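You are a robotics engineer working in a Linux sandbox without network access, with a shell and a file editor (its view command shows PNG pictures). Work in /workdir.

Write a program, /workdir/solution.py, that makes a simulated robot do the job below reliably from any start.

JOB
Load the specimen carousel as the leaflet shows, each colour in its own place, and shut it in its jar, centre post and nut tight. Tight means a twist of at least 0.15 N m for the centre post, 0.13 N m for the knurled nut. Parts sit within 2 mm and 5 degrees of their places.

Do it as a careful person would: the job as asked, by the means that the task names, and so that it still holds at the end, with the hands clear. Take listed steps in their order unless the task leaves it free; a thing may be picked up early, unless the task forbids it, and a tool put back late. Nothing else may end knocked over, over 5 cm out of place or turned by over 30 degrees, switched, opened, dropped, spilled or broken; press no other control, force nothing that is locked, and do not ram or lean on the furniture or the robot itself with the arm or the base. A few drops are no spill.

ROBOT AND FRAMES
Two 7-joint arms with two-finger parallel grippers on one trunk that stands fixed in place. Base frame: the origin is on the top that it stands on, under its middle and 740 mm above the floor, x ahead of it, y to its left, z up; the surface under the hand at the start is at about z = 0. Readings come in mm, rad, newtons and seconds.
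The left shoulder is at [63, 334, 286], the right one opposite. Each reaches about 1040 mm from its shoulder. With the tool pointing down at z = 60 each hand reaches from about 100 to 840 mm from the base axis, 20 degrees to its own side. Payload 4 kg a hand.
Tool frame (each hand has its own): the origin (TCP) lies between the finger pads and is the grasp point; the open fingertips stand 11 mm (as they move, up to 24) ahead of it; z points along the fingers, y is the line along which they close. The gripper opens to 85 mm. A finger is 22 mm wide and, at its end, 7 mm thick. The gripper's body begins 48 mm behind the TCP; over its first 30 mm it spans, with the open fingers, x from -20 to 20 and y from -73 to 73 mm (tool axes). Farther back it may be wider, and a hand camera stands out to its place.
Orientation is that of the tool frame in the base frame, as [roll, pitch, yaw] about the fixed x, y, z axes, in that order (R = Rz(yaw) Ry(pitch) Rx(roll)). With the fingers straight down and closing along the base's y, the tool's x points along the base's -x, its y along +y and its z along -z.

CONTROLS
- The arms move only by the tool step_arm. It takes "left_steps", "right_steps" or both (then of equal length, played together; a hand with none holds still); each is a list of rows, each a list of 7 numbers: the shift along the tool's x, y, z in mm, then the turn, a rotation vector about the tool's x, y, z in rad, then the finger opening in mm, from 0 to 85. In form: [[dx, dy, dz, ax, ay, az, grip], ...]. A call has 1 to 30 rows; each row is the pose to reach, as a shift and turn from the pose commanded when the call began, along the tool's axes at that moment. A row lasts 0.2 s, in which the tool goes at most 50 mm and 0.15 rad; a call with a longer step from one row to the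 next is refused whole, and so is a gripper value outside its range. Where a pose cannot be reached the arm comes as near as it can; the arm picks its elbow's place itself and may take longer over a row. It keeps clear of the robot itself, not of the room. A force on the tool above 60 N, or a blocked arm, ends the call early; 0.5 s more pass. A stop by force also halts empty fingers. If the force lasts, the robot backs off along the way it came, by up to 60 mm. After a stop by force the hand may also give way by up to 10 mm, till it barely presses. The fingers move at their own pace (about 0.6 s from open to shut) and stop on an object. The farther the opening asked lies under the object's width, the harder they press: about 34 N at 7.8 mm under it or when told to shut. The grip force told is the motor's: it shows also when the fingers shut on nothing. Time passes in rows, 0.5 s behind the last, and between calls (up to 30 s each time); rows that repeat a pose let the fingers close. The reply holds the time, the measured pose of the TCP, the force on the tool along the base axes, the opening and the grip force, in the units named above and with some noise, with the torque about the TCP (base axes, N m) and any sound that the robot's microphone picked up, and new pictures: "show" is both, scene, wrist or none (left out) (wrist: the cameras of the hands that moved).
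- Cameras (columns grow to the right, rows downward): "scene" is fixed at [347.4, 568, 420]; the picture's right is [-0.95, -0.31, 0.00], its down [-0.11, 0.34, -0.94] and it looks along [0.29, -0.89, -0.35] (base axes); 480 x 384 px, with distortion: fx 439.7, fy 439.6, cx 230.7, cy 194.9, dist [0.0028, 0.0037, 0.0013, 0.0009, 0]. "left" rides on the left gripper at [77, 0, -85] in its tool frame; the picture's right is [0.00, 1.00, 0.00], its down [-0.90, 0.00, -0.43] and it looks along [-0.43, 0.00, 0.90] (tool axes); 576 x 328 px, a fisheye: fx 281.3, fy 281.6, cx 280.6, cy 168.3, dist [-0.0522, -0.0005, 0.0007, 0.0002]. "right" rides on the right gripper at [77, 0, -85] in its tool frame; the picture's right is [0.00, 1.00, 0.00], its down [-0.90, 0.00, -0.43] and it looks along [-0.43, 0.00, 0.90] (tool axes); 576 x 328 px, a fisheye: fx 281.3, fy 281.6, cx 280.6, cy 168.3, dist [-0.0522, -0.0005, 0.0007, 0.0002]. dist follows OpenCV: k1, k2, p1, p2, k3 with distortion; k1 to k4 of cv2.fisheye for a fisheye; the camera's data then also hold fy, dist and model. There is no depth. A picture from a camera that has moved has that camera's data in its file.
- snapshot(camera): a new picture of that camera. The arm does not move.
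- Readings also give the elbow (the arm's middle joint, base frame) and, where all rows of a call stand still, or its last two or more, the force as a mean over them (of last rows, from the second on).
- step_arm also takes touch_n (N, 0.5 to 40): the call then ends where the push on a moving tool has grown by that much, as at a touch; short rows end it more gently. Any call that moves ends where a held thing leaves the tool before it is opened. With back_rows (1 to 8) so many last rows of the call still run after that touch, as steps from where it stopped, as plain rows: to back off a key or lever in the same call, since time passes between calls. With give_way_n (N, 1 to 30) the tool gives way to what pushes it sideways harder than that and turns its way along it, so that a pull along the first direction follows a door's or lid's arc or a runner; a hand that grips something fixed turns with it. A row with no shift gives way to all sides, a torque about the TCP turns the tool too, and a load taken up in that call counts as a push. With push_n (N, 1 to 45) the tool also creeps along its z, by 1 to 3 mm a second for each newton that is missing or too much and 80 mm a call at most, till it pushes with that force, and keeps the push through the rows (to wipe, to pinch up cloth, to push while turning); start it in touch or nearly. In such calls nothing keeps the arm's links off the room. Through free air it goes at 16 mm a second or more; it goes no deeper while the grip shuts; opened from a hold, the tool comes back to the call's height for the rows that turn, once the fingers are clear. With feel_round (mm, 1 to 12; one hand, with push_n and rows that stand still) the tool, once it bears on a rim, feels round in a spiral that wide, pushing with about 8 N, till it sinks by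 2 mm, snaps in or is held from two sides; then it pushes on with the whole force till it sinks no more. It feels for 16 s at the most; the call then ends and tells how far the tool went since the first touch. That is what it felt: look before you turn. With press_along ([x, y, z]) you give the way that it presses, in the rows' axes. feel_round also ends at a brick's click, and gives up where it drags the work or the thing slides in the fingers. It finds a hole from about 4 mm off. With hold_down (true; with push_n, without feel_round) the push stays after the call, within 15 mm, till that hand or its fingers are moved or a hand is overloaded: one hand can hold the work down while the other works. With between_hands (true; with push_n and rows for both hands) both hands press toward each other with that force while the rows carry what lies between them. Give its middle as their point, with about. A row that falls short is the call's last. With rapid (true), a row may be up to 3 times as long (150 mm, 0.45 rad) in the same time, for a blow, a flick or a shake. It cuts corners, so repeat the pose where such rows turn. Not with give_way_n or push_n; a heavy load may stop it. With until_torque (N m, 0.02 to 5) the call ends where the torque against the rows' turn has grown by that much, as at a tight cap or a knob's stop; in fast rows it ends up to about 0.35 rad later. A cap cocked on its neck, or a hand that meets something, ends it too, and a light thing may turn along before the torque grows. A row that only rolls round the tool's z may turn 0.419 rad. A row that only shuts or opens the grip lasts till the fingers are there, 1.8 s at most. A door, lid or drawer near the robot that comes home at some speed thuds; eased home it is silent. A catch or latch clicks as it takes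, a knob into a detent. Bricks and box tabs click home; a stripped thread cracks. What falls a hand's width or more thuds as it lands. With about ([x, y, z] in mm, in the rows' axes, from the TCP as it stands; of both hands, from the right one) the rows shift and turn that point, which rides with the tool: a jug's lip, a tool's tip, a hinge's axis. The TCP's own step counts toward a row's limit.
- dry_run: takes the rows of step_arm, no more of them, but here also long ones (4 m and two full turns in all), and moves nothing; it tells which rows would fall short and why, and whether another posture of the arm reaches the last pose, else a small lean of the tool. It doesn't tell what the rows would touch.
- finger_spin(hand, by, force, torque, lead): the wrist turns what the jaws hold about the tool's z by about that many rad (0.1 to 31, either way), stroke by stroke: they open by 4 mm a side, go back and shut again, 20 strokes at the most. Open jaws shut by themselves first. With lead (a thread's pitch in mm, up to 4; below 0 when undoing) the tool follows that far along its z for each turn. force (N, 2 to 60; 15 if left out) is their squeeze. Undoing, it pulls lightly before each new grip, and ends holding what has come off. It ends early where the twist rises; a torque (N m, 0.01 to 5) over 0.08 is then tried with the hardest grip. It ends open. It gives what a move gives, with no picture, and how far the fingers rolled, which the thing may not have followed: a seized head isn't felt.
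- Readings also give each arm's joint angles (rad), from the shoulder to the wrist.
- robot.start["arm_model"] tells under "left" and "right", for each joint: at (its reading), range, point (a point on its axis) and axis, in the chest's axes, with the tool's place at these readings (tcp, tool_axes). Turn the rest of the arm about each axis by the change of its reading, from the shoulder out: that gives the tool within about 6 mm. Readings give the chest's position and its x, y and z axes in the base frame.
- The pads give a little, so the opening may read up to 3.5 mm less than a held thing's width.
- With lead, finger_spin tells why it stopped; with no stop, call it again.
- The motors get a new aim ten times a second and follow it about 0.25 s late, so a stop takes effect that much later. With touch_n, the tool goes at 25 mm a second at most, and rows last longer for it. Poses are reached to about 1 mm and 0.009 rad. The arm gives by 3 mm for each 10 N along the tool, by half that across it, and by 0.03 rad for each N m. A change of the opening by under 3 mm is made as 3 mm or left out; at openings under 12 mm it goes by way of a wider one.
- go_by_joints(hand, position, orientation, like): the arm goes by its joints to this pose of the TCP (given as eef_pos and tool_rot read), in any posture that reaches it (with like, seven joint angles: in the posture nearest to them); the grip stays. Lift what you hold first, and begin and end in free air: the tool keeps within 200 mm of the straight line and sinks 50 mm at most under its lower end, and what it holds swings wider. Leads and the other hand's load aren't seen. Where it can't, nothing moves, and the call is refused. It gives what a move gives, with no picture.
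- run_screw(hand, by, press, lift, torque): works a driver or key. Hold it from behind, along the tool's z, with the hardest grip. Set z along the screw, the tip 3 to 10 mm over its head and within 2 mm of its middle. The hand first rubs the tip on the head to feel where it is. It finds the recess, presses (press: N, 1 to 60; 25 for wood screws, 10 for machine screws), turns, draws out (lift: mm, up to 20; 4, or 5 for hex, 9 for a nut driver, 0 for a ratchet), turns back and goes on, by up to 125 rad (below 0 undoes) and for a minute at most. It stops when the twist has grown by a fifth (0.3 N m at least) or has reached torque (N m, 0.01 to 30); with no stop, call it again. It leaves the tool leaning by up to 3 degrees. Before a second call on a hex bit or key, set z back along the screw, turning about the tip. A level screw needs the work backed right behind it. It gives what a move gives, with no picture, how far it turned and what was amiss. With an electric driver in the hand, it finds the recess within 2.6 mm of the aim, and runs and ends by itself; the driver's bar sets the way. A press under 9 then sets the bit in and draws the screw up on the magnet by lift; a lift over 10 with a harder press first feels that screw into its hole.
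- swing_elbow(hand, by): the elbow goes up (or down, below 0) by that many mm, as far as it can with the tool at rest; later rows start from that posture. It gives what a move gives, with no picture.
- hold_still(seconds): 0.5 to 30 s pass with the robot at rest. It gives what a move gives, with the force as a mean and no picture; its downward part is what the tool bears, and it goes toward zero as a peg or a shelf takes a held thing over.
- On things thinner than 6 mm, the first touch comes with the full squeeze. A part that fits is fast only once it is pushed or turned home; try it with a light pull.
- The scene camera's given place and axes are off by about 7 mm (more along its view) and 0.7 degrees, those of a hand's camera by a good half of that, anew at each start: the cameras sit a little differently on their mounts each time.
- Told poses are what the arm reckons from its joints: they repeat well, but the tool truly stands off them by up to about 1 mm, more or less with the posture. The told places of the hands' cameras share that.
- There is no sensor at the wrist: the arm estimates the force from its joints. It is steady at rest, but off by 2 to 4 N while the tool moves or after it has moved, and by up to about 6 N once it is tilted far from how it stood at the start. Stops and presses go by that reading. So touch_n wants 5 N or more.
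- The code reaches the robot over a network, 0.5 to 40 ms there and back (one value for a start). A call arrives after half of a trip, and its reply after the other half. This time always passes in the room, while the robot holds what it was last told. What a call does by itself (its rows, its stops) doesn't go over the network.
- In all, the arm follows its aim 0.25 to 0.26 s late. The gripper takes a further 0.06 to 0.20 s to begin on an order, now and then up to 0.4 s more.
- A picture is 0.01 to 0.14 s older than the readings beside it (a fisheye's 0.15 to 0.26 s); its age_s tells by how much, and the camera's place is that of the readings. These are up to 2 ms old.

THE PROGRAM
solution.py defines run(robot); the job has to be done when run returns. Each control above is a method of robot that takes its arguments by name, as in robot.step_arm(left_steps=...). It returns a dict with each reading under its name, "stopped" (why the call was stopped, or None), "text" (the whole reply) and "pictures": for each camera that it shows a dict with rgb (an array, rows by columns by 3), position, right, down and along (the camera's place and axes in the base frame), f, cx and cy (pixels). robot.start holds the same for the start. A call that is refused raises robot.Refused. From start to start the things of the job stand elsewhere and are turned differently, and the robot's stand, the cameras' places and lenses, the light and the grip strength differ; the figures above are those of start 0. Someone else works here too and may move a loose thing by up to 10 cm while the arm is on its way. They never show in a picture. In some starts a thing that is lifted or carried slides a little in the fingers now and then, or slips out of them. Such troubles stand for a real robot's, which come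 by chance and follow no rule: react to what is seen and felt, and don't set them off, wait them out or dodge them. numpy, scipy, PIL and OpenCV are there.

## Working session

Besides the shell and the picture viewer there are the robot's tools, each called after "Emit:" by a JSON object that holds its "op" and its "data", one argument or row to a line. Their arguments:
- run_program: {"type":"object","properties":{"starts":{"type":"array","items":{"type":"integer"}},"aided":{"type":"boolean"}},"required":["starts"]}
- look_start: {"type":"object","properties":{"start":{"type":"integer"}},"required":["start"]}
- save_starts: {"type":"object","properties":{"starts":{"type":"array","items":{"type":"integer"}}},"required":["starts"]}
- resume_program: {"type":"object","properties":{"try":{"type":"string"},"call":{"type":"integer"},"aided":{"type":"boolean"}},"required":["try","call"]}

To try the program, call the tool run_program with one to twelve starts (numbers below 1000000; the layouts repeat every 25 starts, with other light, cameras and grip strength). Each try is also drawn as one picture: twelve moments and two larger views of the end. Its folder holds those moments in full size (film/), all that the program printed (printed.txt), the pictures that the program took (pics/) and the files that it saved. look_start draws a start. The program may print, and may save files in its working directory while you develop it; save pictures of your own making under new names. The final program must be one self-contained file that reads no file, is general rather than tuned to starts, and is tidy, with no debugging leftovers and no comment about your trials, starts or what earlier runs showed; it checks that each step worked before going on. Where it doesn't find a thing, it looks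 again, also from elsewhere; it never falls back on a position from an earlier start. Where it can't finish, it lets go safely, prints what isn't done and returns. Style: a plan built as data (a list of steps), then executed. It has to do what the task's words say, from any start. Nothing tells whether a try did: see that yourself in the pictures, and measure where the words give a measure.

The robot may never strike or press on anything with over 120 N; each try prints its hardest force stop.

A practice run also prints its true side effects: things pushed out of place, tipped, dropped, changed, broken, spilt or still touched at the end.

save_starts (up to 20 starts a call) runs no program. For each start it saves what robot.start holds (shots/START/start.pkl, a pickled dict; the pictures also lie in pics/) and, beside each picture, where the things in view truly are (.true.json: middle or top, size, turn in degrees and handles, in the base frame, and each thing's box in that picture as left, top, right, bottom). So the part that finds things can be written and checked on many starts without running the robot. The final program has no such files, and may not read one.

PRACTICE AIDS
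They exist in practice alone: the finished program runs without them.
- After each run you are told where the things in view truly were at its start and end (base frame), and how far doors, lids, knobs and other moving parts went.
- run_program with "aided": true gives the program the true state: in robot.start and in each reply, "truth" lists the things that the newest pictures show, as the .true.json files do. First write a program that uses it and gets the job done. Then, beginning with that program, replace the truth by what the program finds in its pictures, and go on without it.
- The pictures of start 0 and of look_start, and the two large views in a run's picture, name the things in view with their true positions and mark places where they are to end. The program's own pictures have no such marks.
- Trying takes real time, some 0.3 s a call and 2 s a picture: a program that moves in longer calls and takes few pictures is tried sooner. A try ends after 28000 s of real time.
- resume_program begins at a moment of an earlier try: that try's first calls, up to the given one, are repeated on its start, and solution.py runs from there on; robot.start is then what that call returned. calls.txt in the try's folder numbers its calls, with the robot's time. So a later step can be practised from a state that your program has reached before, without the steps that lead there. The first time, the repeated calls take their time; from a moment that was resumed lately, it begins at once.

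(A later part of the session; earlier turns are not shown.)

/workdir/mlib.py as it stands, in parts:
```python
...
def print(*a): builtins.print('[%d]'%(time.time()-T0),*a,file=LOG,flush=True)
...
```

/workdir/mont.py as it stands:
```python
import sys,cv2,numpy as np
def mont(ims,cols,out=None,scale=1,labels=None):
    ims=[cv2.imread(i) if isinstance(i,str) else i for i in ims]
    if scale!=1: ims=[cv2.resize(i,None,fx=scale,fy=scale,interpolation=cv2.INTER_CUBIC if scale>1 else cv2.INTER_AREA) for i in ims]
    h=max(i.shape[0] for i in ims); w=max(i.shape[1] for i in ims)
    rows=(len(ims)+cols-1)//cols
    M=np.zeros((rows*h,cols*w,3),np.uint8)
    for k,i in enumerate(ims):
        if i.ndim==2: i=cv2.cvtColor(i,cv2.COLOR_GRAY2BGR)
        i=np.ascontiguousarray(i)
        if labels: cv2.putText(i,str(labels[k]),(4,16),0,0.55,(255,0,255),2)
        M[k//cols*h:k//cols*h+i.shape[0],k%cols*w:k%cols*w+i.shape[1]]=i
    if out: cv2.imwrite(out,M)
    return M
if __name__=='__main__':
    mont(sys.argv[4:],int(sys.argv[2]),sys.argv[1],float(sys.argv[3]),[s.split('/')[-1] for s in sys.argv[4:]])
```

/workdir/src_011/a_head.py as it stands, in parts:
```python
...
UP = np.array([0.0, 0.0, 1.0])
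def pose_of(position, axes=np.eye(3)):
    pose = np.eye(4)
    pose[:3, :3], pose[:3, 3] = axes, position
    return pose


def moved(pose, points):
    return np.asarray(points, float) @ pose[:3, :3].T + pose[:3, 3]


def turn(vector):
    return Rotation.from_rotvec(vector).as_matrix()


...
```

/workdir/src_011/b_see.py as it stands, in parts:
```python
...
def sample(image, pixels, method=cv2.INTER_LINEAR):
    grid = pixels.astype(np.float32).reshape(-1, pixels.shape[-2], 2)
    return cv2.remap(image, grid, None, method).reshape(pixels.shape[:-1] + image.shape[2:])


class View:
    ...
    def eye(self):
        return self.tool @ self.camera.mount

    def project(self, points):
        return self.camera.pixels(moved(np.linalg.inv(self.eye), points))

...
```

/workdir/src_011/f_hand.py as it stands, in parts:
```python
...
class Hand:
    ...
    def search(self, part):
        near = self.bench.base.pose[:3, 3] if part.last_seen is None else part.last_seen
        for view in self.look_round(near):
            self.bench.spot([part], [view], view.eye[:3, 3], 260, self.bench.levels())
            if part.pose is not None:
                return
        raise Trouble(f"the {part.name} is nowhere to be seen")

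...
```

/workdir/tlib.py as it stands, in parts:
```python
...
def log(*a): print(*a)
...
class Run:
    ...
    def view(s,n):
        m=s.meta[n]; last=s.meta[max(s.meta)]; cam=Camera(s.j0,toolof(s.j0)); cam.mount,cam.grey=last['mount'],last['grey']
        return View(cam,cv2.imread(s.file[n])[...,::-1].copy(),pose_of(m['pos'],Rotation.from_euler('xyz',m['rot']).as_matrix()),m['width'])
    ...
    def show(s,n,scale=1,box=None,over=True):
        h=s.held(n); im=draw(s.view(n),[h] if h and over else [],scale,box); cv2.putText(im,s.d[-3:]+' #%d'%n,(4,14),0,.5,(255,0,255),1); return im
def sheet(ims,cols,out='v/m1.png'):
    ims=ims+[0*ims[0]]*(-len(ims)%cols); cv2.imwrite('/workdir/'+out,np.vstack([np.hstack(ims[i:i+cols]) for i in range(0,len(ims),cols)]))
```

```bash
cd /workdir && for s in 18 19; do echo == $s; sed -n '/=== STEP sweep/,$p' runs/012_start$s/log.txt | sed -e 's/.*q=\(\[[^]]*\]\)/    q=\1/' | paste -sd' ' | sed -e 's/\[[0-9]*\] SWEEP/\nSWEEP/g' -e 's/\[[0-9]*\]   tilt/ tilt/g' -e 's/    q=/\n q=/g' | grep -v "^ q=\[[^]]*\] *$" | cut -c1-200; done
```

```text
== 18
[192] === STEP sweep 
SWEEP [ 370. -140.   50.] 0.8 
 q=[ 0.1  0.7 -0.7  2.1  0.8  0.6  0.1]   tilt 0 err [0.1 0.8 0.3] 0.2 elbow [323.0, -318.1, 614.0] 
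 q=[-0.6  1.1 -0.5  2.4  1.3 -0.5  0.5]   tilt 0.96 err [ 0.2 -0.2  0.7] 0.1 elbow [350.8, -552.0, 493.8] 
 q=[ 0.5  0.9 -0.5  1.7  0.7  1.3  0. ]   tilt -0.55 err [-0.1  0.2  0.5] 0.3 elbow [357.1, -188.0, 547.8] 
 q=[ 0.1  0.7 -0.6  2.1  0.7  0.6  0.1]   tilt 0 err [ 0.2 -0.1  0.2] 0.4 elbow [319.0, -314.8, 616.8] 
SWEEP [ 370. -140.   50.] 1.3 
 q=[ 0.   0.7 -0.8  2.1  0.9  0.7  0.5]   tilt 0 err [-1.   0.5 -0.3] 0.2 elbow [336.1, -334.9, 603.2] 
 q=[-0.9  1.5 -1.2  2.   0.7  0.7  1.3]   tilt 0.96 err [-0.1 -0.2  0.2] 0.2 elbow [319.9, -659.1, 322.0] 
 q=[ 0.6  0.8 -0.5  1.9  0.9  1.2  0.2]   tilt -0.55 err [ 0.4 -0.4 -0.1] 0.4 elbow [328.1, -169.0, 568.0] 
 q=[ 0.   0.7 -0.8  2.1  0.8  0.7  0.5]   tilt 0 err [ 0.  -0.2  0.3] 0.3 elbow [332.9, -333.1, 606.1] 
SWEEP [ 370. -140.   50.] -0.8 
 q=[ 0.3  0.6 -0.3  2.1  0.3  0.5 -1.1]   tilt 0 err [-0.6  0.1 -0.6] 0.2 elbow [280.0, -256.0, 637.0] 
 q=[ 1.8  1.   0.6  2.5 -1.2 -0.5 -0.6]   tilt 0.96 err [-0.1 -0.1  0.5] 0.4 elbow [-6.1, 30.0, 493.1] 
 q=[ 0.6  0.9  0.5  1.7 -0.6  1.3 -0. ]   tilt -0.55 err [ 0.9 -0.4  0.5] 0.2 elbow [327.8, -148.9, 556.0] 
 q=[ 1.   0.6  0.6  2.1 -0.7  0.6 -0.1]   tilt 0 err [-0.6  0.  -0.2] 0.0 elbow [202.0, -125.9, 624.9] 
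SWEEP [ 370. -140.   50.] -1.3 
 q=[ 1.1  0.7  0.7  2.1 -0.8  0.6 -0.5]   tilt 0 err [-0.5 -0.2 -0.2] 0.1 elbow [191.0, -104.0, 616.0] 
 q=[ 1.8  1.1  0.8  2.1  0.3  0.6 -2.2]   tilt 0.96 err [-0.1  0.5  0.3] 0.3 elbow [-17.9, 40.8, 470.0] 
 q=[-0.1  0.8 -0.4  1.9 -0.2  0.8 -0.8]   tilt -0.55 err [ 0.6 -0.4  0. ] 0.2 elbow [361.0, -360.0, 579.0] 
 q=[ 0.5  0.6 -0.   2.1  0.   0.5 -1.3]   tilt 0 err [-0.5 -0.1 -0.8] 0.3 elbow [257.0, -219.9, 640.9] 
SWEEP [ 370. -140.   50.] 1.9 
 q=[ 0.1  0.7 -0.7  2.1  0.8  0.6  1.2]   tilt 0 err [-0.6 -0.7 -0.3] 0.2 elbow [322.1, -316.9, 615.0] 
 q=[-0.5  1.4 -1.1  1.6  0.3  1.2  1.9]   tilt 0.96 err [ 0.8 -0.3  0.5] 0.1 elbow [416.0, -534.7, 376.2] 
 q=[ 0.9  0.7 -0.1  2.2  1.1  0.7  0.4]   tilt -0.55 err [0.1 0.5 0.3] 0.2 elbow [223.0, -125.0, 615.0] 
 q=[ 0.1  0.7 -0.7  2.1  0.8  0.6  1.1]   tilt 0 err [-0.4  0.3 -0.3] 0.3 elbow [324.0, -319.0, 612.9] 
SWEEP [ 370. -140.   50.] 0.4 
 q=[ 0.3  0.6 -0.3  2.1  0.4  0.5  0. ]   tilt 0 err [ 0.3 -0.1 -0.9] 0.2 elbow [287.1, -266.0, 634.1] 
 q=[ 0.1  0.6 -0.3  2.5  0.3 -0.4  0.3] right hand out of reach, approached as far as the arm can: row 4 (row 4: joint 4 at its end (1 is at the shoulder); short by 0.0 mm and 0.07 rad)  tilt 0.96 err
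 q=[ 0.6  0.9 -0.1  1.6  0.2  1.2  0.1]   tilt -0.55 err [0.1 0.7 0.8] 0.2 elbow [323.0, -148.0, 560.1] 
 q=[ 0.4  0.6 -0.2  2.1  0.3  0.5  0.1]   tilt 0 err [ 0.   0.9 -0.1] 0.4 elbow [273.0, -246.8, 639.0] 
== 19
[187] === STEP sweep 
SWEEP [ 580. -190.   80.] 0 
 q=[ 0.   0.8 -0.4  1.5  0.3  0.9 -0.3]   tilt 0 err [ 0.3 -0.3 -0.4] 0.3 elbow [365.0, -322.0, 575.0] 
 q=[ 0.4  0.8  0.3  2.4  0.1 -1.1 -0.2]   tilt 0.96 err [-0.9 -0.8  0.6] 0.3 elbow [345.0, -198.0, 566.0] 
 q=[ 0.2  1.2 -0.1  0.6  0.1  1.9 -0. ]   tilt -0.55 err [ 0.3 -0.1  0.4] 0.2 elbow [447.0, -240.9, 425.1] 
 q=[ 0.2  0.8 -0.1  1.5  0.1  0.9 -0.1]   tilt 0 err [-0.8  0.2 -0.5] 0.3 elbow [350.1, -278.1, 586.8] 
SWEEP [ 580. -190.   80.] 0.3 
 q=[ 0.2  0.8 -0.2  1.5  0.2  0.9  0.2]   tilt 0 err [ 0.7  0.5 -0.4] 0.2 elbow [355.0, -288.0, 583.8] 
 q=[-0.4  0.9 -0.5  2.3  0.3 -0.8  0.5]   tilt 0.96 err [ 0.  -0.5 -0.1] 0.3 elbow [366.0, -462.0, 542.0] 
 q=[ 0.3  1.2 -0.   0.7  0.1  1.8  0.2]   tilt -0.55 err [0.3 0.3 1.4] 0.3 elbow [433.8, -209.0, 434.9] 
 q=[ 0.   0.8 -0.4  1.5  0.3  0.9  0. ]   tilt 0 err [-0.5  0.1 -0.9] 0.1 elbow [364.1, -323.0, 576.0] 
SWEEP [ 580. -190.   80.] -0.3 
 q=[ 0.1  0.8 -0.2  1.5  0.2  0.9 -0.4]   tilt 0 err [-0.1  0.3  0. ] 0.2 elbow [356.0, -294.9, 583.0] 
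 q=[ 1.1  1.   0.8  2.4 -0.  -0.8 -0.8]   tilt 0.96 err [-0.2 -0.1  0.5] 0.2 elbow [239.0, -26.2, 515.0] 
 q=[ 0.1  1.2 -0.2  0.6  0.   1.8 -0.3]   tilt -0.55 err [-0.3  0.1 -0.7] 0.3 elbow [452.0, -279.0, 430.1] 
 q=[ 0.1  0.8 -0.2  1.5  0.2  0.9 -0.4]   tilt 0 err [ 0.  -0.1 -0.2] 0.2 elbow [355.0, -292.9, 583.9] 
SWEEP [ 580. -190.   80.] 0.6 
 q=[ 0.   0.8 -0.4  1.5  0.4  0.9  0.3]   tilt 0 err [ 0.1 -0.1  0. ] 0.3 elbow [365.1, -324.0, 574.9] 
 q=[-0.7  1.1 -0.9  2.1  0.5 -0.3  0.7]   tilt 0.96 err [ 0.3 -0.3  0.9] 0.3 elbow [329.0, -587.2, 481.8] 
 q=[ 0.3  1.2 -0.2  0.8  0.4  1.7  0.4]   tilt -0.55 err [ 0.3 -1.1 -0.5] 0.3 elbow [424.8, -205.9, 454.9] 
 q=[ 0.1  0.8 -0.3  1.5  0.3  0.9  0.4]   tilt 0 err [-0.6 -0.5 -0.9] 0.3 elbow [362.9, -316.9, 578.1] 
SWEEP [ 580. -190.   80.] -0.6 
 q=[ 0.2  0.8 -0.   1.5  0.   0.9 -0.6]   tilt 0 err [ 0.  -0.2  0.1] 0.1 elbow [348.0, -267.1, 587.1] 
 q=[ 1.4  1.2  1.1  2.2  0.1 -0.3 -1.4]   tilt 0.96 err [ 0.2 -0.5  0. ] 0.2 elbow [146.1, 48.1, 449.0] 
 q=[ 0.1  1.2 -0.2  0.8 -0.1  1.7 -0.5]   tilt -0.55 err [-0.5  0.9 -0.5] 0.2 elbow [444.8, -305.9, 453.9] 
 q=[ 0.2  0.8 -0.1  1.5  0.1  0.9 -0.6]   tilt 0 err [ 0.4  0.9 -0.6] 0.1 elbow [347.9, -269.0, 586.1] 
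SWEEP [ 580. -190.   80.] 1.0 
 q=[ 0.   0.8 -0.4  1.5  0.4  1.   0.7]   tilt 0 err [0.3 0.4 0.1] 0.3 elbow [369.0, -333.2, 571.0] 
 q=[-0.9  1.3 -1.1  1.8  0.2  0.4  1.4]   tilt 0.96 err [-0.2  0.1  0.5] 0.5 elbow [319.0, -641.0, 402.1] 
 q=[ 0.4  1.1 -0.2  1.   0.5  1.5  0.6]   tilt -0.55 err [-0.1  0.6  0.3] 0.5 elbow [401.9, -197.0, 491.8] 
 q=[ 0.   0.8 -0.4  1.5  0.4  0.9  0.7]   tilt 0 err [0.  0.3 0.6] 0.2 elbow [366.8, -329.0, 573.1] 
```

```bash
cd /workdir && sed -n '/=== STEP screw/,$p' runs/012_start20/log.txt | cut -c1-260 | sed -e 's/q=\[[^]]*\]//' | head -75
```

```text
[189] === STEP screw the centre post tight
[197]   #19 step[10] {'show': 'wrist'} t=70.9 p=[741.8, -263.2, 73.4] rot=[-3.14, 0.002, 0.103] F=[0.5, -1.9, -1.0] Tz=0.18 w=32.8/0  
[197] measure centre post shift [-1.48 -0.55  0.  ] share 0.74 paint 1.00
[203]   #20 step[9] {'touch_n': 8} t=73.3 p=[740.7, -263.8, 29.1] rot=[-3.14, 0.002, 0.103] F=[-1.8, -3.0, 0.7] Tz=0.34 w=32.8/0  
[205]   #21 step[1] {} t=74.4 p=[740.7, -263.8, 29.4] rot=[-3.14, 0.002, 0.103] F=[-2.1, -3.0, 0.9] Tz=0.34 w=19.4/30  
[219]   #22 step[14] {'show': 'wrist'} t=77.8 p=[570.4, -373.0, 96.6] rot=[3.138, 0.002, -0.079] F=[-0.1, -1.8, 1.6] Tz=0.14 w=19.4/30  
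[219] hold centre post [-0.02  0.   29.4 ] shift [-0.3   0.34  0.  ] 0.70 free [-1.33  0.11  1.81] [0.39 0.46 0.  ] 0.82
[219] carousel [ 570.97 -373.7     0.51] 58.9 shift [ 0.22 -0.55  0.16] share 0.94
[228]   #23 step[11] {'touch_n': 7} t=80.3 p=[571.0, -373.9, 78.2] rot=[3.138, 0.002, -0.079] F=[0.2, -1.1, 2.5] Tz=0.23 w=19.4/30  stopped in row 10 (right hand): the force on the tool changed by as much as was asked; the
[228] lower centre post [-0.38 -0.51  4.29] comp [ 0.33 -0.12]
[500]   #24 fing[0] {'by': 18, 'force': 15, 'torque': 0.24, 'lead': 1.25} t=141.7 p=[570.9, -373.8, 75.1] rot=[3.131, -0.005, 2.714] F=[2.2, -1.8, -0.3] Tz=0.08 w=29.5/0  fingers rolled: 16.057 strokes: 6
[500] spun None
[734]   #25 fing[0] {'by': 18, 'force': 15, 'torque': 0.24, 'lead': 1.25} t=193.2 p=[571.3, -373.8, 73.8] rot=[3.138, 0.007, -2.547] F=[-0.7, -1.2, -0.9] Tz=0.08 w=29.5/0  fingers rolled: 8.884 strokes: 5 stopped: the twis
[734] spun 'the twist at the wrist rose to the torque asked for'
[755]   #26 step[1] {} t=200.3 p=[571.3, -373.8, 73.8] rot=[3.138, 0.007, -2.547] F=[-0.7, -1.3, -0.6] Tz=0.05 w=19.4/30  
[804]   #27 step[1] {} t=207.3 p=[571.5, -373.7, 73.7] rot=[3.14, 0.007, -2.573] F=[-0.9, -2.1, -1.2] Tz=0.24 w=19.4/30  
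[851]   #28 step[1] {} t=214.3 p=[571.4, -373.8, 73.7] rot=[3.14, 0.007, -2.644] F=[-1.7, -1.8, -1.4] Tz=0.18 w=20.2/30  
[895]   #29 step[2] {} t=221.4 p=[571.8, -373.7, 73.6] rot=[3.141, 0.009, -2.838] F=[-0.1, -2.3, -0.6] Tz=0.34 w=19.4/30  
[938]   #30 step[1] {} t=228.6 p=[571.8, -373.7, 73.6] rot=[3.142, 0.009, -2.852] F=[-1.4, -1.0, -0.5] Tz=0.10 w=29.9/0  
[951] twist open 0.063 shut 0.120 [(0.03, 0.026, np.float64(0.095)), (0.1, 0.097, np.float64(0.008)), (0.3, 0.291, np.float64(0.197))] open 0.085
[955]   #31 step[1] {} t=236.1 p=[571.8, -373.7, 73.5] rot=[3.142, 0.009, -2.852] F=[-1.5, -0.9, -0.7] Tz=0.08 w=26.6/0  
[959]   #32 step[4] {'show': 'wrist'} t=237.4 p=[571.0, -373.9, 118.9] rot=[3.142, 0.009, -2.852] F=[-1.1, -1.8, -0.7] Tz=-0.02 w=26.6/0  
[959] carousel [ 570.73 -373.68    0.54] 58.9 shift [-0.24  0.02  0.02] share 1.00
[959] measure centre post shift [-0.74 -0.62  0.  ] share 0.73 paint 1.00
[974]   #33 step[27] {'show': 'wrist'} t=243.4 p=[542.5, -374.1, 221.4] rot=[-3.14, -0.445, -0.002] F=[-1.4, -1.6, -2.2] Tz=0.09 w=85.3/0  
```

```bash
cd /workdir && grep -h "fing\[" runs/01[01]_*/log.txt | sed -e 's/q=\[[^]]*\]//' -e "s/{'by'.*'torque'://" -e 's/p=\[[^,]*,[^,]*,//' -e 's/rot=\[[^,]*,[^,]*,//' | grep stopped | cut -c1-230
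```

```text
[1016]   #38 fing[0]  0.24, 'lead': 1.25} t=230.7  75.2]  -2.347] F=[-0.4, -1.2, -0.3] Tz=-0.11 w=29.7/0  fingers rolled: 12.078 strokes: 6 stopped: the twist at the wrist rose to the torque asked for
[858]   #28 fing[0]  0.24, 'lead': 1.25} t=193.5  74.3]  -2.159] F=[1.6, -0.7, 1.3] Tz=0.03 w=30.5/0  fingers rolled: 11.973 strokes: 6 stopped: the twist at the wrist rose to the torque asked for
[1113]   #29 fing[0]  0.24, 'lead': 1.25} t=238.4  73.1]  -1.817] F=[-0.5, 0.3, -0.3] Tz=0.06 w=30.0/0  fingers rolled: 7.487 strokes: 5 stopped: it turns too hard, or the strokes slip, at about 0.22 N m
[1143]   #30 fing[0]  0.24, 'lead': 1.25} t=243.9  73.2]  -1.527] F=[-0.8, 0.6, 0.0] Tz=-0.08 w=30.8/0  fingers rolled: 3.63 strokes: 5 stopped: it turns too hard, or the strokes slip, at about 0.20 N m
[978]   #36 fing[0]  0.24, 'lead': 1.25} t=243.2  79.4]  -0.714] F=[-0.1, -0.6, -1.5] Tz=-0.07 w=29.7/0  fingers rolled: 3.7 strokes: 4 stopped: the twist at the wrist rose to the torque asked for
[920]   #30 fing[0]  0.24, 'lead': 1.25} t=214.6  75.8]  -1.677] F=[1.3, 0.7, -2.2] Tz=-0.08 w=29.7/0  fingers rolled: 8.744 strokes: 6 stopped: the twist at the wrist rose to the torque asked for
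[5586]   #202 fing[0]  0.21, 'lead': 1.0} t=788.9  112.2]  -2.519] F=[0.4, 1.7, -1.3] Tz=-0.02 w=47.5/0  fingers rolled: 8.744 strokes: 5 stopped: the twist at the wrist rose to the torque asked for
[862]   #32 fing[0]  0.24, 'lead': 1.25} t=210.2  73.1]  -2.583] F=[-0.2, -0.1, -2.7] Tz=-0.04 w=29.6/0  fingers rolled: 8.954 strokes: 5 stopped: the twist at the wrist rose to the torque asked for
[4382]   #191 fing[0]  0.21, 'lead': 1.0} t=744.8  112.4]  -2.372] F=[-1.0, -1.0, -0.7] Tz=-0.07 w=47.3/0  fingers rolled: 8.762 strokes: 5 stopped: the twist at the wrist rose to the torque asked for
[878]   #35 fing[0]  0.24, 'lead': 1.25} t=218.2  72.8]  -2.079] F=[-0.4, 1.7, 0.7] Tz=-0.04 w=30.5/0  fingers rolled: 8.762 strokes: 5 stopped: the twist at the wrist rose to the torque asked for
[876]   #25 fing[0]  0.24, 'lead': 1.25} t=201.4  72.4]  -1.346] F=[0.2, -0.2, -1.3] Tz=0.02 w=29.9/0  fingers rolled: 8.762 strokes: 6 stopped: the twist at the wrist rose to the torque asked for
[859]   #25 fing[0]  0.24, 'lead': 1.25} t=208.1  75.1]  -1.761] F=[0.9, 0.2, 0.6] Tz=0.02 w=29.6/0  fingers rolled: 10.437 strokes: 6 stopped: the twist at the wrist rose to the torque asked for
[4648]   #209 fing[0]  0.21, 'lead': 1.0} t=784.4  110.1]  -2.452] F=[-1.2, 0.8, -0.7] Tz=0.02 w=47.6/0  fingers rolled: 8.762 strokes: 5 stopped: the twist at the wrist rose to the torque asked for
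[893]   #25 fing[0]  0.24, 'lead': 1.25} t=196.6  72.8]  -2.842] F=[-0.9, -0.7, 0.5] Tz=0.02 w=30.5/0  fingers rolled: 8.884 strokes: 5 stopped: the twist at the wrist rose to the torque asked for
[819]   #25 fing[0]  0.24, 'lead': 1.25} t=193.1  74.3]  -2.559] F=[1.4, 0.2, 1.2] Tz=0.08 w=30.7/0  fingers rolled: 8.762 strokes: 5 stopped: the twist at the wrist rose to the torque asked for
[4413]   #198 fing[0]  0.21, 'lead': 1.0} t=762.7  111.0]  -2.461] F=[-1.0, -0.4, 1.3] Tz=0.03 w=47.9/0  fingers rolled: 8.762 strokes: 5 stopped: the twist at the wrist rose to the torque asked for
```

```bash
cd /workdir && cat > t5.py <<'EOF'
from tlib import *
for s in (13,14,15,16,17):
    R=Run(f'012_start{s}')
    D=[n for n in R.pics if 'drop' in R.meta[n]]
    last=[n for n in R.pics if n>D[-1]]
    print(s,D,last)
    T={}
    for n in last[:4]:
        t=R.meta[n]['truth']
        if s==13 and n==last[0]: print(type(t), str(t)[:300])
        for th in (t if isinstance(t,list) else sum([v if isinstance(v,list) else v['things'] for v in t.values()],[])):
            T[tuple(th['centre'])]=th
    for th in T.values():
        if th['name'] in(('pin stub',) if s<16 else('small mount','grounding collar')): print('  ',th['name'],th['centre'],th['yaw'],th['tilt'],th.get('foot_top_z'))
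    sheet([R.show(n,1.5 and 1) for n in last[:4]],2,f'v/d{s}.png')
EOF
python3 t5.py
```

```text
13 [24, 30, 36, 42, 48, 54, 60, 66, 72, 78] [79, 80, 81, 82, 83, 84, 85, 86, 87, 88, 89, 90, 91, 92, 93]
<class 'list'> []
14 [24, 30, 36, 42, 48, 54, 60, 66, 72, 78] [79, 80, 81, 82, 83, 84, 85, 86, 87, 88, 89, 90, 91, 92, 93]
15 [24, 30, 36, 42, 52, 58, 65, 71, 77] [78, 79, 80, 81, 82, 83, 84, 85, 86, 87, 88, 89, 90, 91]
   pin stub [437.0, -41.0, 13.0] 115.0 0 [4.0, 22.0]
   pin stub [451.0, -242.0, 9.0] -23.0 180 [0.0, 18.0]
   pin stub [384.0, 72.0, 9.0] -54.0 180 [0.0, 18.0]
   pin stub [447.0, -23.0, 21.0] -144.0 90 [11.0, 31.0]
   pin stub [541.0, -168.0, 9.0] -166.0 90 [-2.0, 20.0]
   pin stub [474.0, -184.0, 10.0] -171.0 102 [-4.0, 24.0]
   pin stub [536.0, -144.0, 9.0] -20.0 180 [0.0, 18.0]
   pin stub [459.0, -156.0, 9.0] 164.0 180 [0.0, 18.0]
16 [24, 30, 36, 42, 48, 54, 60, 66] [67, 68, 69, 70, 71, 72, 73, 74, 75, 76, 77, 78, 79]
   small mount [642.0, -390.0, 40.0] 141.0 0 [30.0, 49.0]
   grounding collar [204.0, 537.0, -725.0] 52.0 90 [-745.0, -705.0]
   small mount [701.0, -315.0, 13.0] 91.0 90 [-4.0, 30.0]
   grounding collar [766.0, -369.0, 5.0] 153.0 0 [0.0, 10.0]
   small mount [616.0, -482.0, 10.0] -168.0 0 [0.0, 19.0]
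   grounding collar [747.0, -315.0, 5.0] 137.0 0 [0.0, 10.0]
17 [24, 30, 36, 42, 48, 54, 60, 66] [67, 68, 69, 70, 71, 72, 73, 74, 75, 76, 77, 78, 79]
```

View /workdir/v/d13.png

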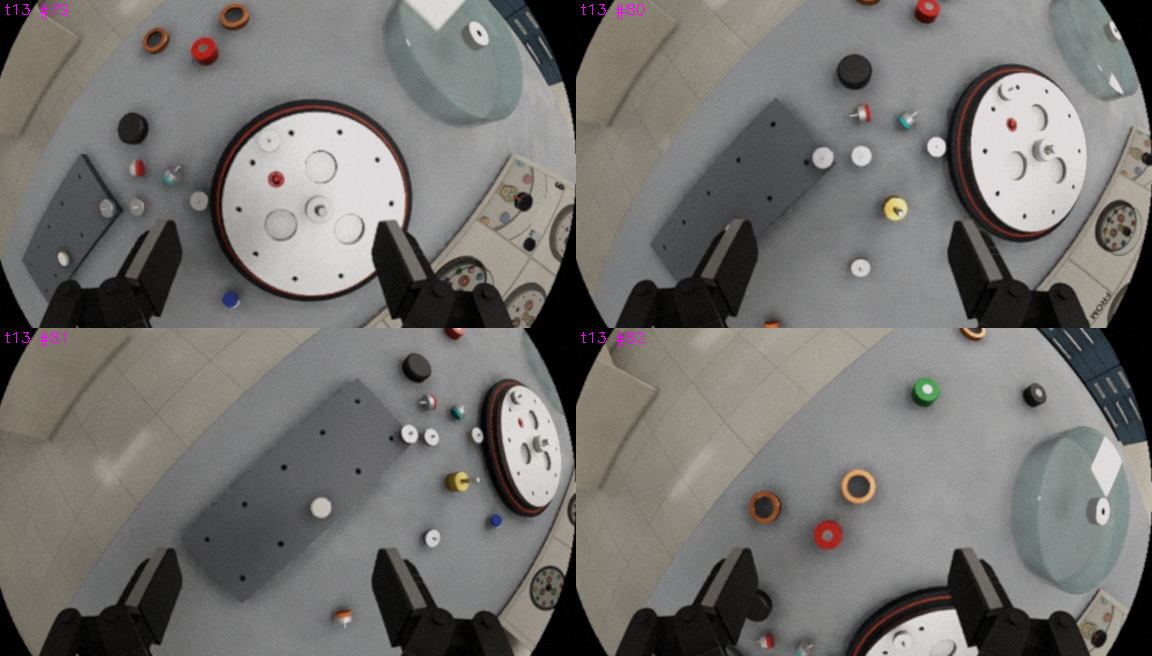

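```bash
cd /workdir && cat > t5.py <<'EOF'
from tlib import *
ims=[]
for s,ns in ((14,(80,81)),(15,(79,80)),(16,(67,70)),(17,(67,70))):
    R=Run(f'012_start{s}'); ims+=[R.show(n) for n in ns]
sheet(ims,2,'v/m1.png')
EOF
python3 t5.py
```

```text
(no output)
```

View /workdir/v/m1.png

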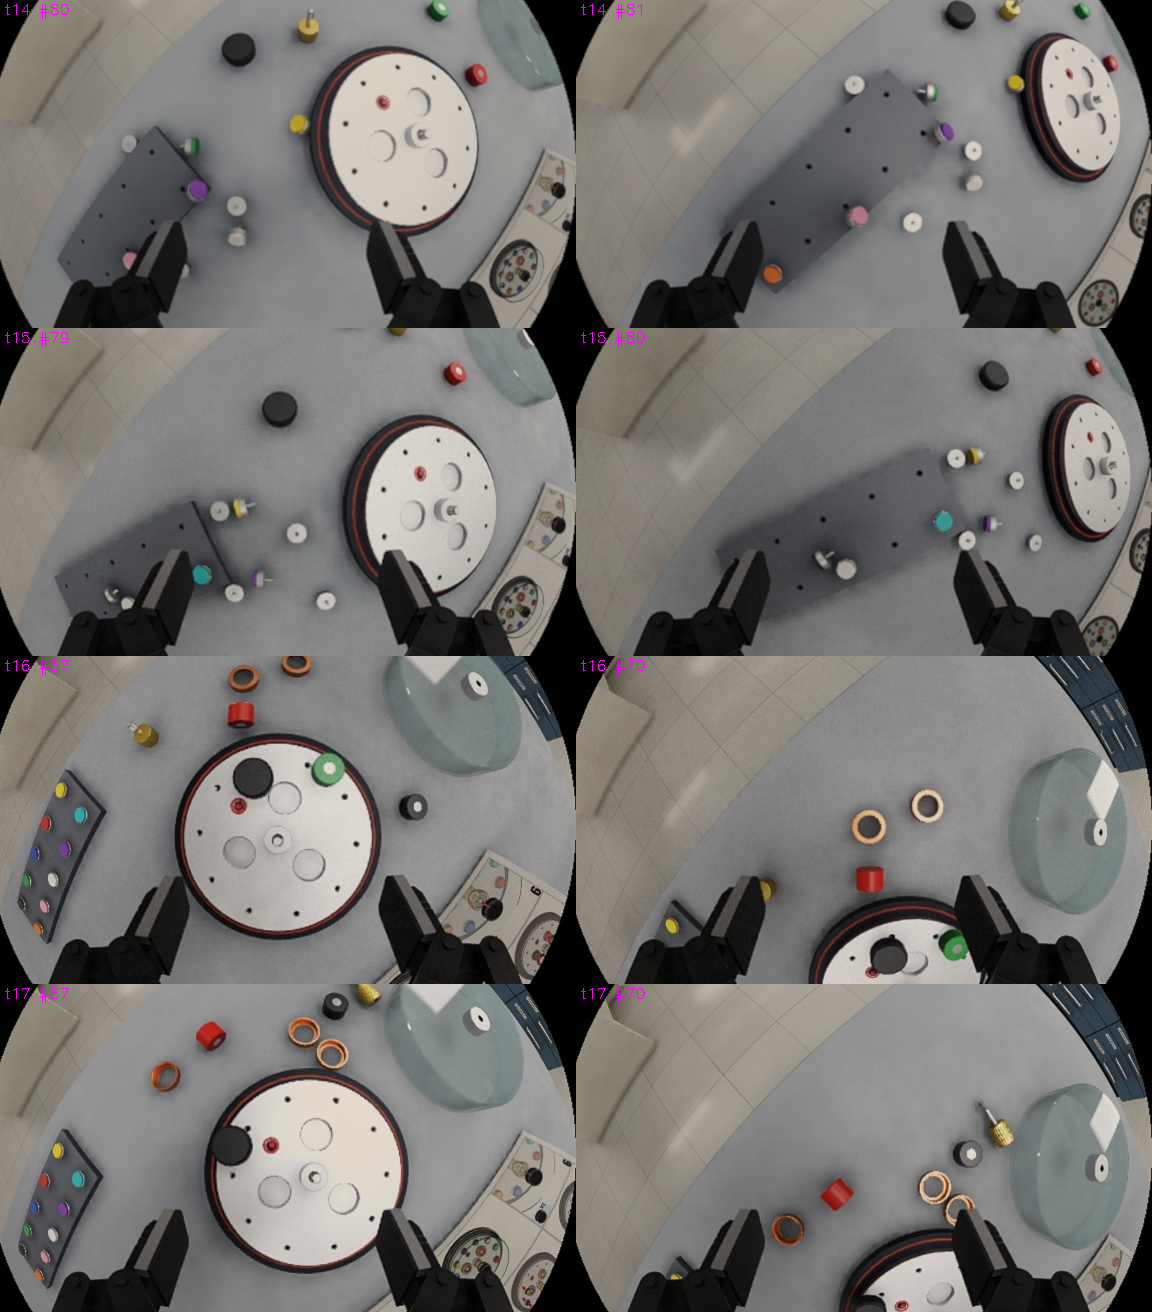

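```bash
cd /workdir && cat > t5.py <<'EOF'
from tlib import *
ims=[]
for s,ns in ((13,(83,92)),(14,(89,91)),(17,(76,74))):
    R=Run(f'012_start{s}'); ims+=[cv2.resize(R.show(n)[0:260,120:460],None,fx=1.75,fy=1.75,interpolation=cv2.INTER_CUBIC) for n in ns]
sheet(ims,2,'v/m1.png')
EOF
python3 t5.py
```

```text
(no output)
```

View /workdir/v/m1.png

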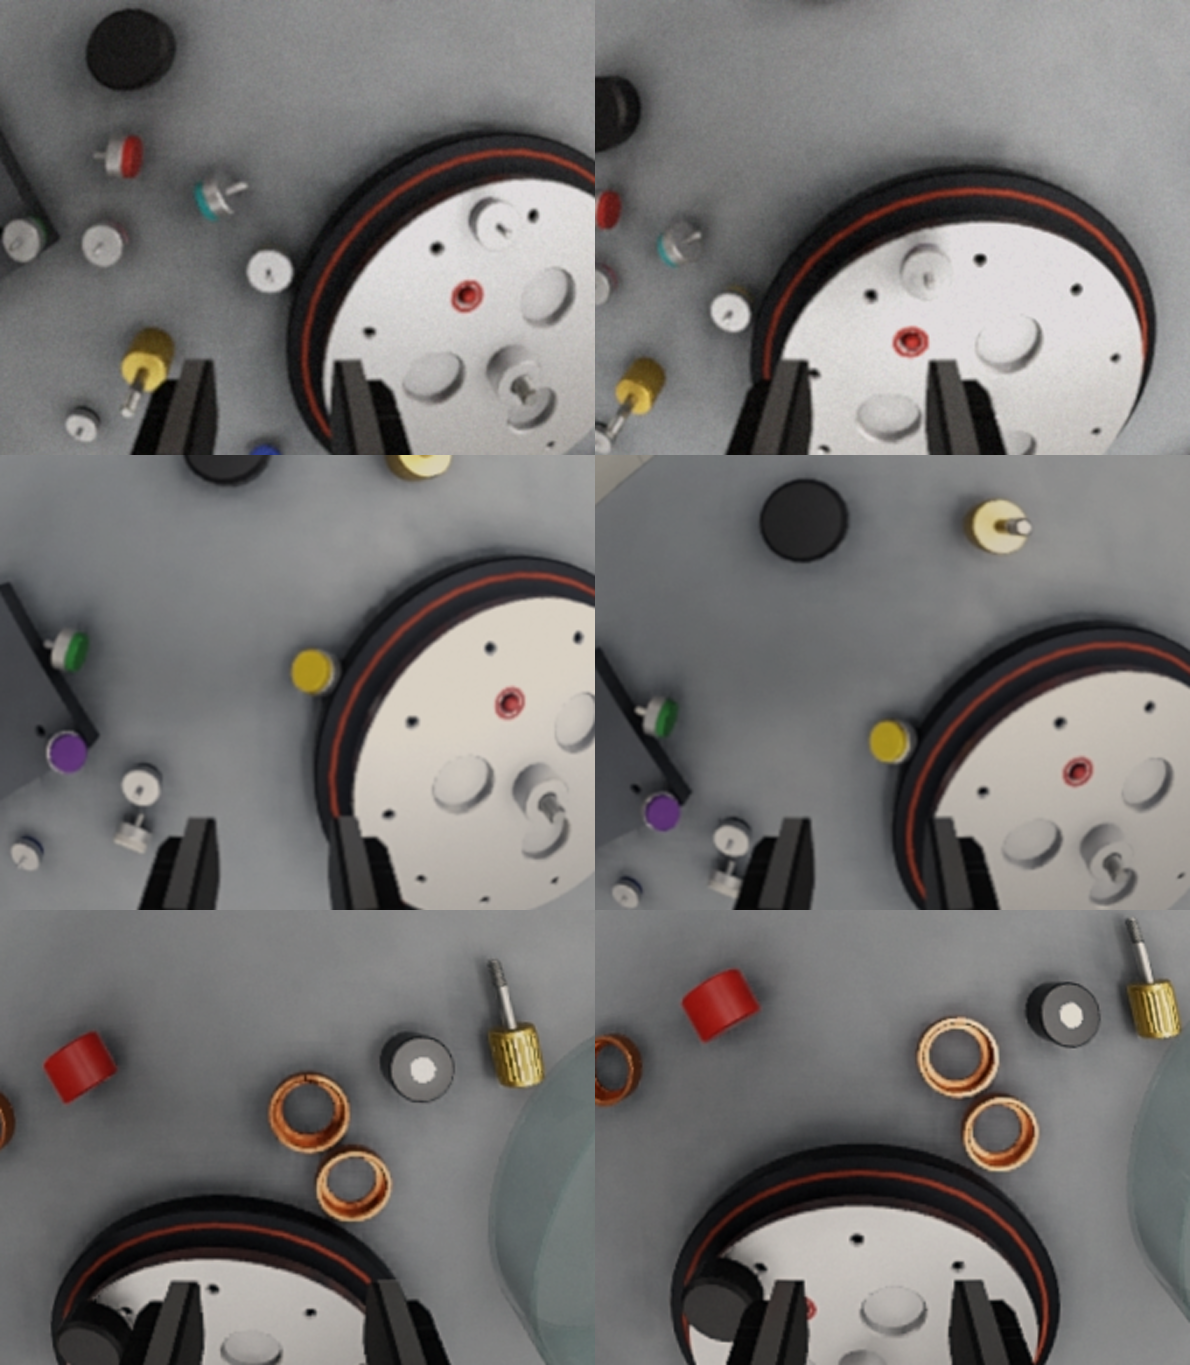

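```bash
cd /workdir && python3 - <<'EOF'
import re,glob,collections,numpy as np
G=collections.defaultdict(list)
for f in sorted(glob.glob('runs/01[012]_*/log.txt')):
    for l in open(f):
        m=re.search(r'\] lower (.*?) \[(.*?)\]',l)
        if m: G[m.group(1).split()[-1]].append(round(float(m.group(2).split()[2]),1))
for k,v in G.items(): print(k,len(v),sorted(v))
EOF
cat > t6.py <<'EOF'
from tlib import *
# rack outline: level map in the rack's own frame
ims=[]
for s,n in ((13,81),(14,81),(15,80)):
    R=Run(f'012_start{s}'); m=R.meta[min(k for k in R.meta if R.meta[k]['rack'])]
    H=np.array([h[:2,3] for h in m['rack']]); c=H.mean(0); u,sv,vt=np.linalg.svd(H-c); a=np.arctan2(vt[0,1],vt[0,0])
    print(np.round((H-c)@vt.T,1).T)
    P=pose_of([*c,0],turn(a*UP)); v=R.view(n)
    xs,ys=np.arange(-140,140,.25),np.arange(-65,65,.25)
    pts=moved(P,np.stack(np.broadcast_arrays(xs[None],ys[:,None],12.),-1))
    g=sample(v.image,v.project(pts)); im=np.clip(g[...,::-1]*200,0,255).astype(np.uint8)
    gg=g.mean(2); px=np.abs(np.gradient(gaussian_filter1d(np.median(gg[np.abs(ys)<35],0),2))); py=np.abs(np.gradient(gaussian_filter1d(np.median(gg[:,np.abs(xs)<100],1),2)))
    print(s,'eye',moved(np.linalg.inv(P),v.eye[:3,3]),'x edges',xs[xs<-100][px[xs<-100].argmax()],xs[xs>100][px[xs>100].argmax()],'y edges',ys[ys<-30][py[ys<-30].argmax()],ys[ys>30][py[ys>30].argmax()])
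EOF
python3 t6.py
```

```text
plate 29 [-0.5, -0.4, -0.3, -0.2, -0.2, -0.2, -0.1, -0.0, 0.0, 0.0, 0.1, 0.1, 0.1, 0.2, 0.2, 0.2, 0.2, 0.2, 0.4, 8.1, 8.9, 9.5, 9.9, 10.1, 10.1, 10.2, 10.3, 10.3, 15.1]
post 9 [4.2, 4.3, 4.4, 4.6, 4.7, 4.9, 5.1, 5.5, 8.8]
mount 36 [-1.4, -1.4, -1.3, -1.3, -1.2, -1.2, -1.2, -1.2, -1.1, -1.1, -1.0, -0.9, -0.7, -0.6, -0.5, -0.3, -0.2, -0.2, -0.2, -0.1, -0.1, -0.1, -0.0, 0.0, 0.0, 0.1, 0.1, 0.1, 0.2, 0.2, 0.3, 0.3, 3.4, 3.9, 4.0, 4.0]
collar 37 [-1.2, -1.1, -1.1, -0.9, -0.8, -0.7, -0.7, -0.4, -0.4, -0.3, -0.3, -0.3, -0.3, -0.2, -0.2, -0.2, -0.1, -0.1, -0.1, -0.1, 0.0, 0.0, 0.1, 0.1, 0.1, 0.2, 0.2, 0.2, 0.3, 0.4, 0.5, 0.6, 0.6, 0.9, 1.1, 1.4, 1.4]
stub 88 [-1.0, -0.9, -0.7, -0.7, -0.7, -0.6, -0.5, -0.5, -0.5, -0.5, -0.5, -0.5, -0.5, -0.5, -0.3, -0.3, -0.3, -0.3, -0.3, -0.3, -0.3, -0.3, -0.2, -0.2, -0.2, -0.2, -0.2, -0.2, -0.2, -0.1, -0.1, -0.1, -0.1, -0.1, -0.1, -0.1, -0.1, -0.1, -0.1, -0.1, -0.1, 0.0, 0.0, 0.0, 0.1, 0.1, 0.1, 0.1, 0.1, 0.1, 0.1, 0.1, 0.1, 0.2, 0.2, 0.2, 0.2, 0.3, 0.3, 0.3, 0.3, 0.4, 0.4, 0.4, 0.5, 0.5, 0.5, 0.8, 0.8, 1.0, 1.0, 1.1, 1.1, 1.2, 5.5, 5.7, 5.8, 5.9, 6.0, 6.1, 6.1, 6.2, 6.2, 6.3, 6.3, 6.6, 6.8, 8.0]
lid 4 [-0.3, 0.5, 0.7, 1.2]
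nut 6 [6.6, 7.0, 7.1, 7.2, 7.6, 10.7]
[[-96.2  96.7  95.9   0.7  -0.1 -48.  -96.6  47.9  48.2 -48.4]
 [-24.2 -24.   24.4 -24.7  24.1 -24.1  23.9  24.4 -24.2  24.3]]
13 eye [ 19.86  -1.61 260.39] x edges -114.75 120.25 y edges -45.0 44.5
[[-96.4  97.3  96.7  -0.4   0.1 -48.3 -96.4  48.2  48.1 -48.9]
 [-24.  -24.4  24.4 -24.1  24.2 -24.6  24.3  24.3 -24.   24. ]]
14 eye [-31.14   6.64 260.09] x edges -120.0 101.5 y edges -45.25 43.5
[[ 96.2 -95.3 -96.9  -0.3  -0.   48.3  96.4 -48.4 -48.6  48.7]
 [ 24.2  24.9 -24.6  24.1 -24.3  24.1 -24.3 -24.3  24.  -23.9]]
15 eye [ 37.5   27.36 259.35] x edges -139.5 127.75 y edges -44.75 45.0
```

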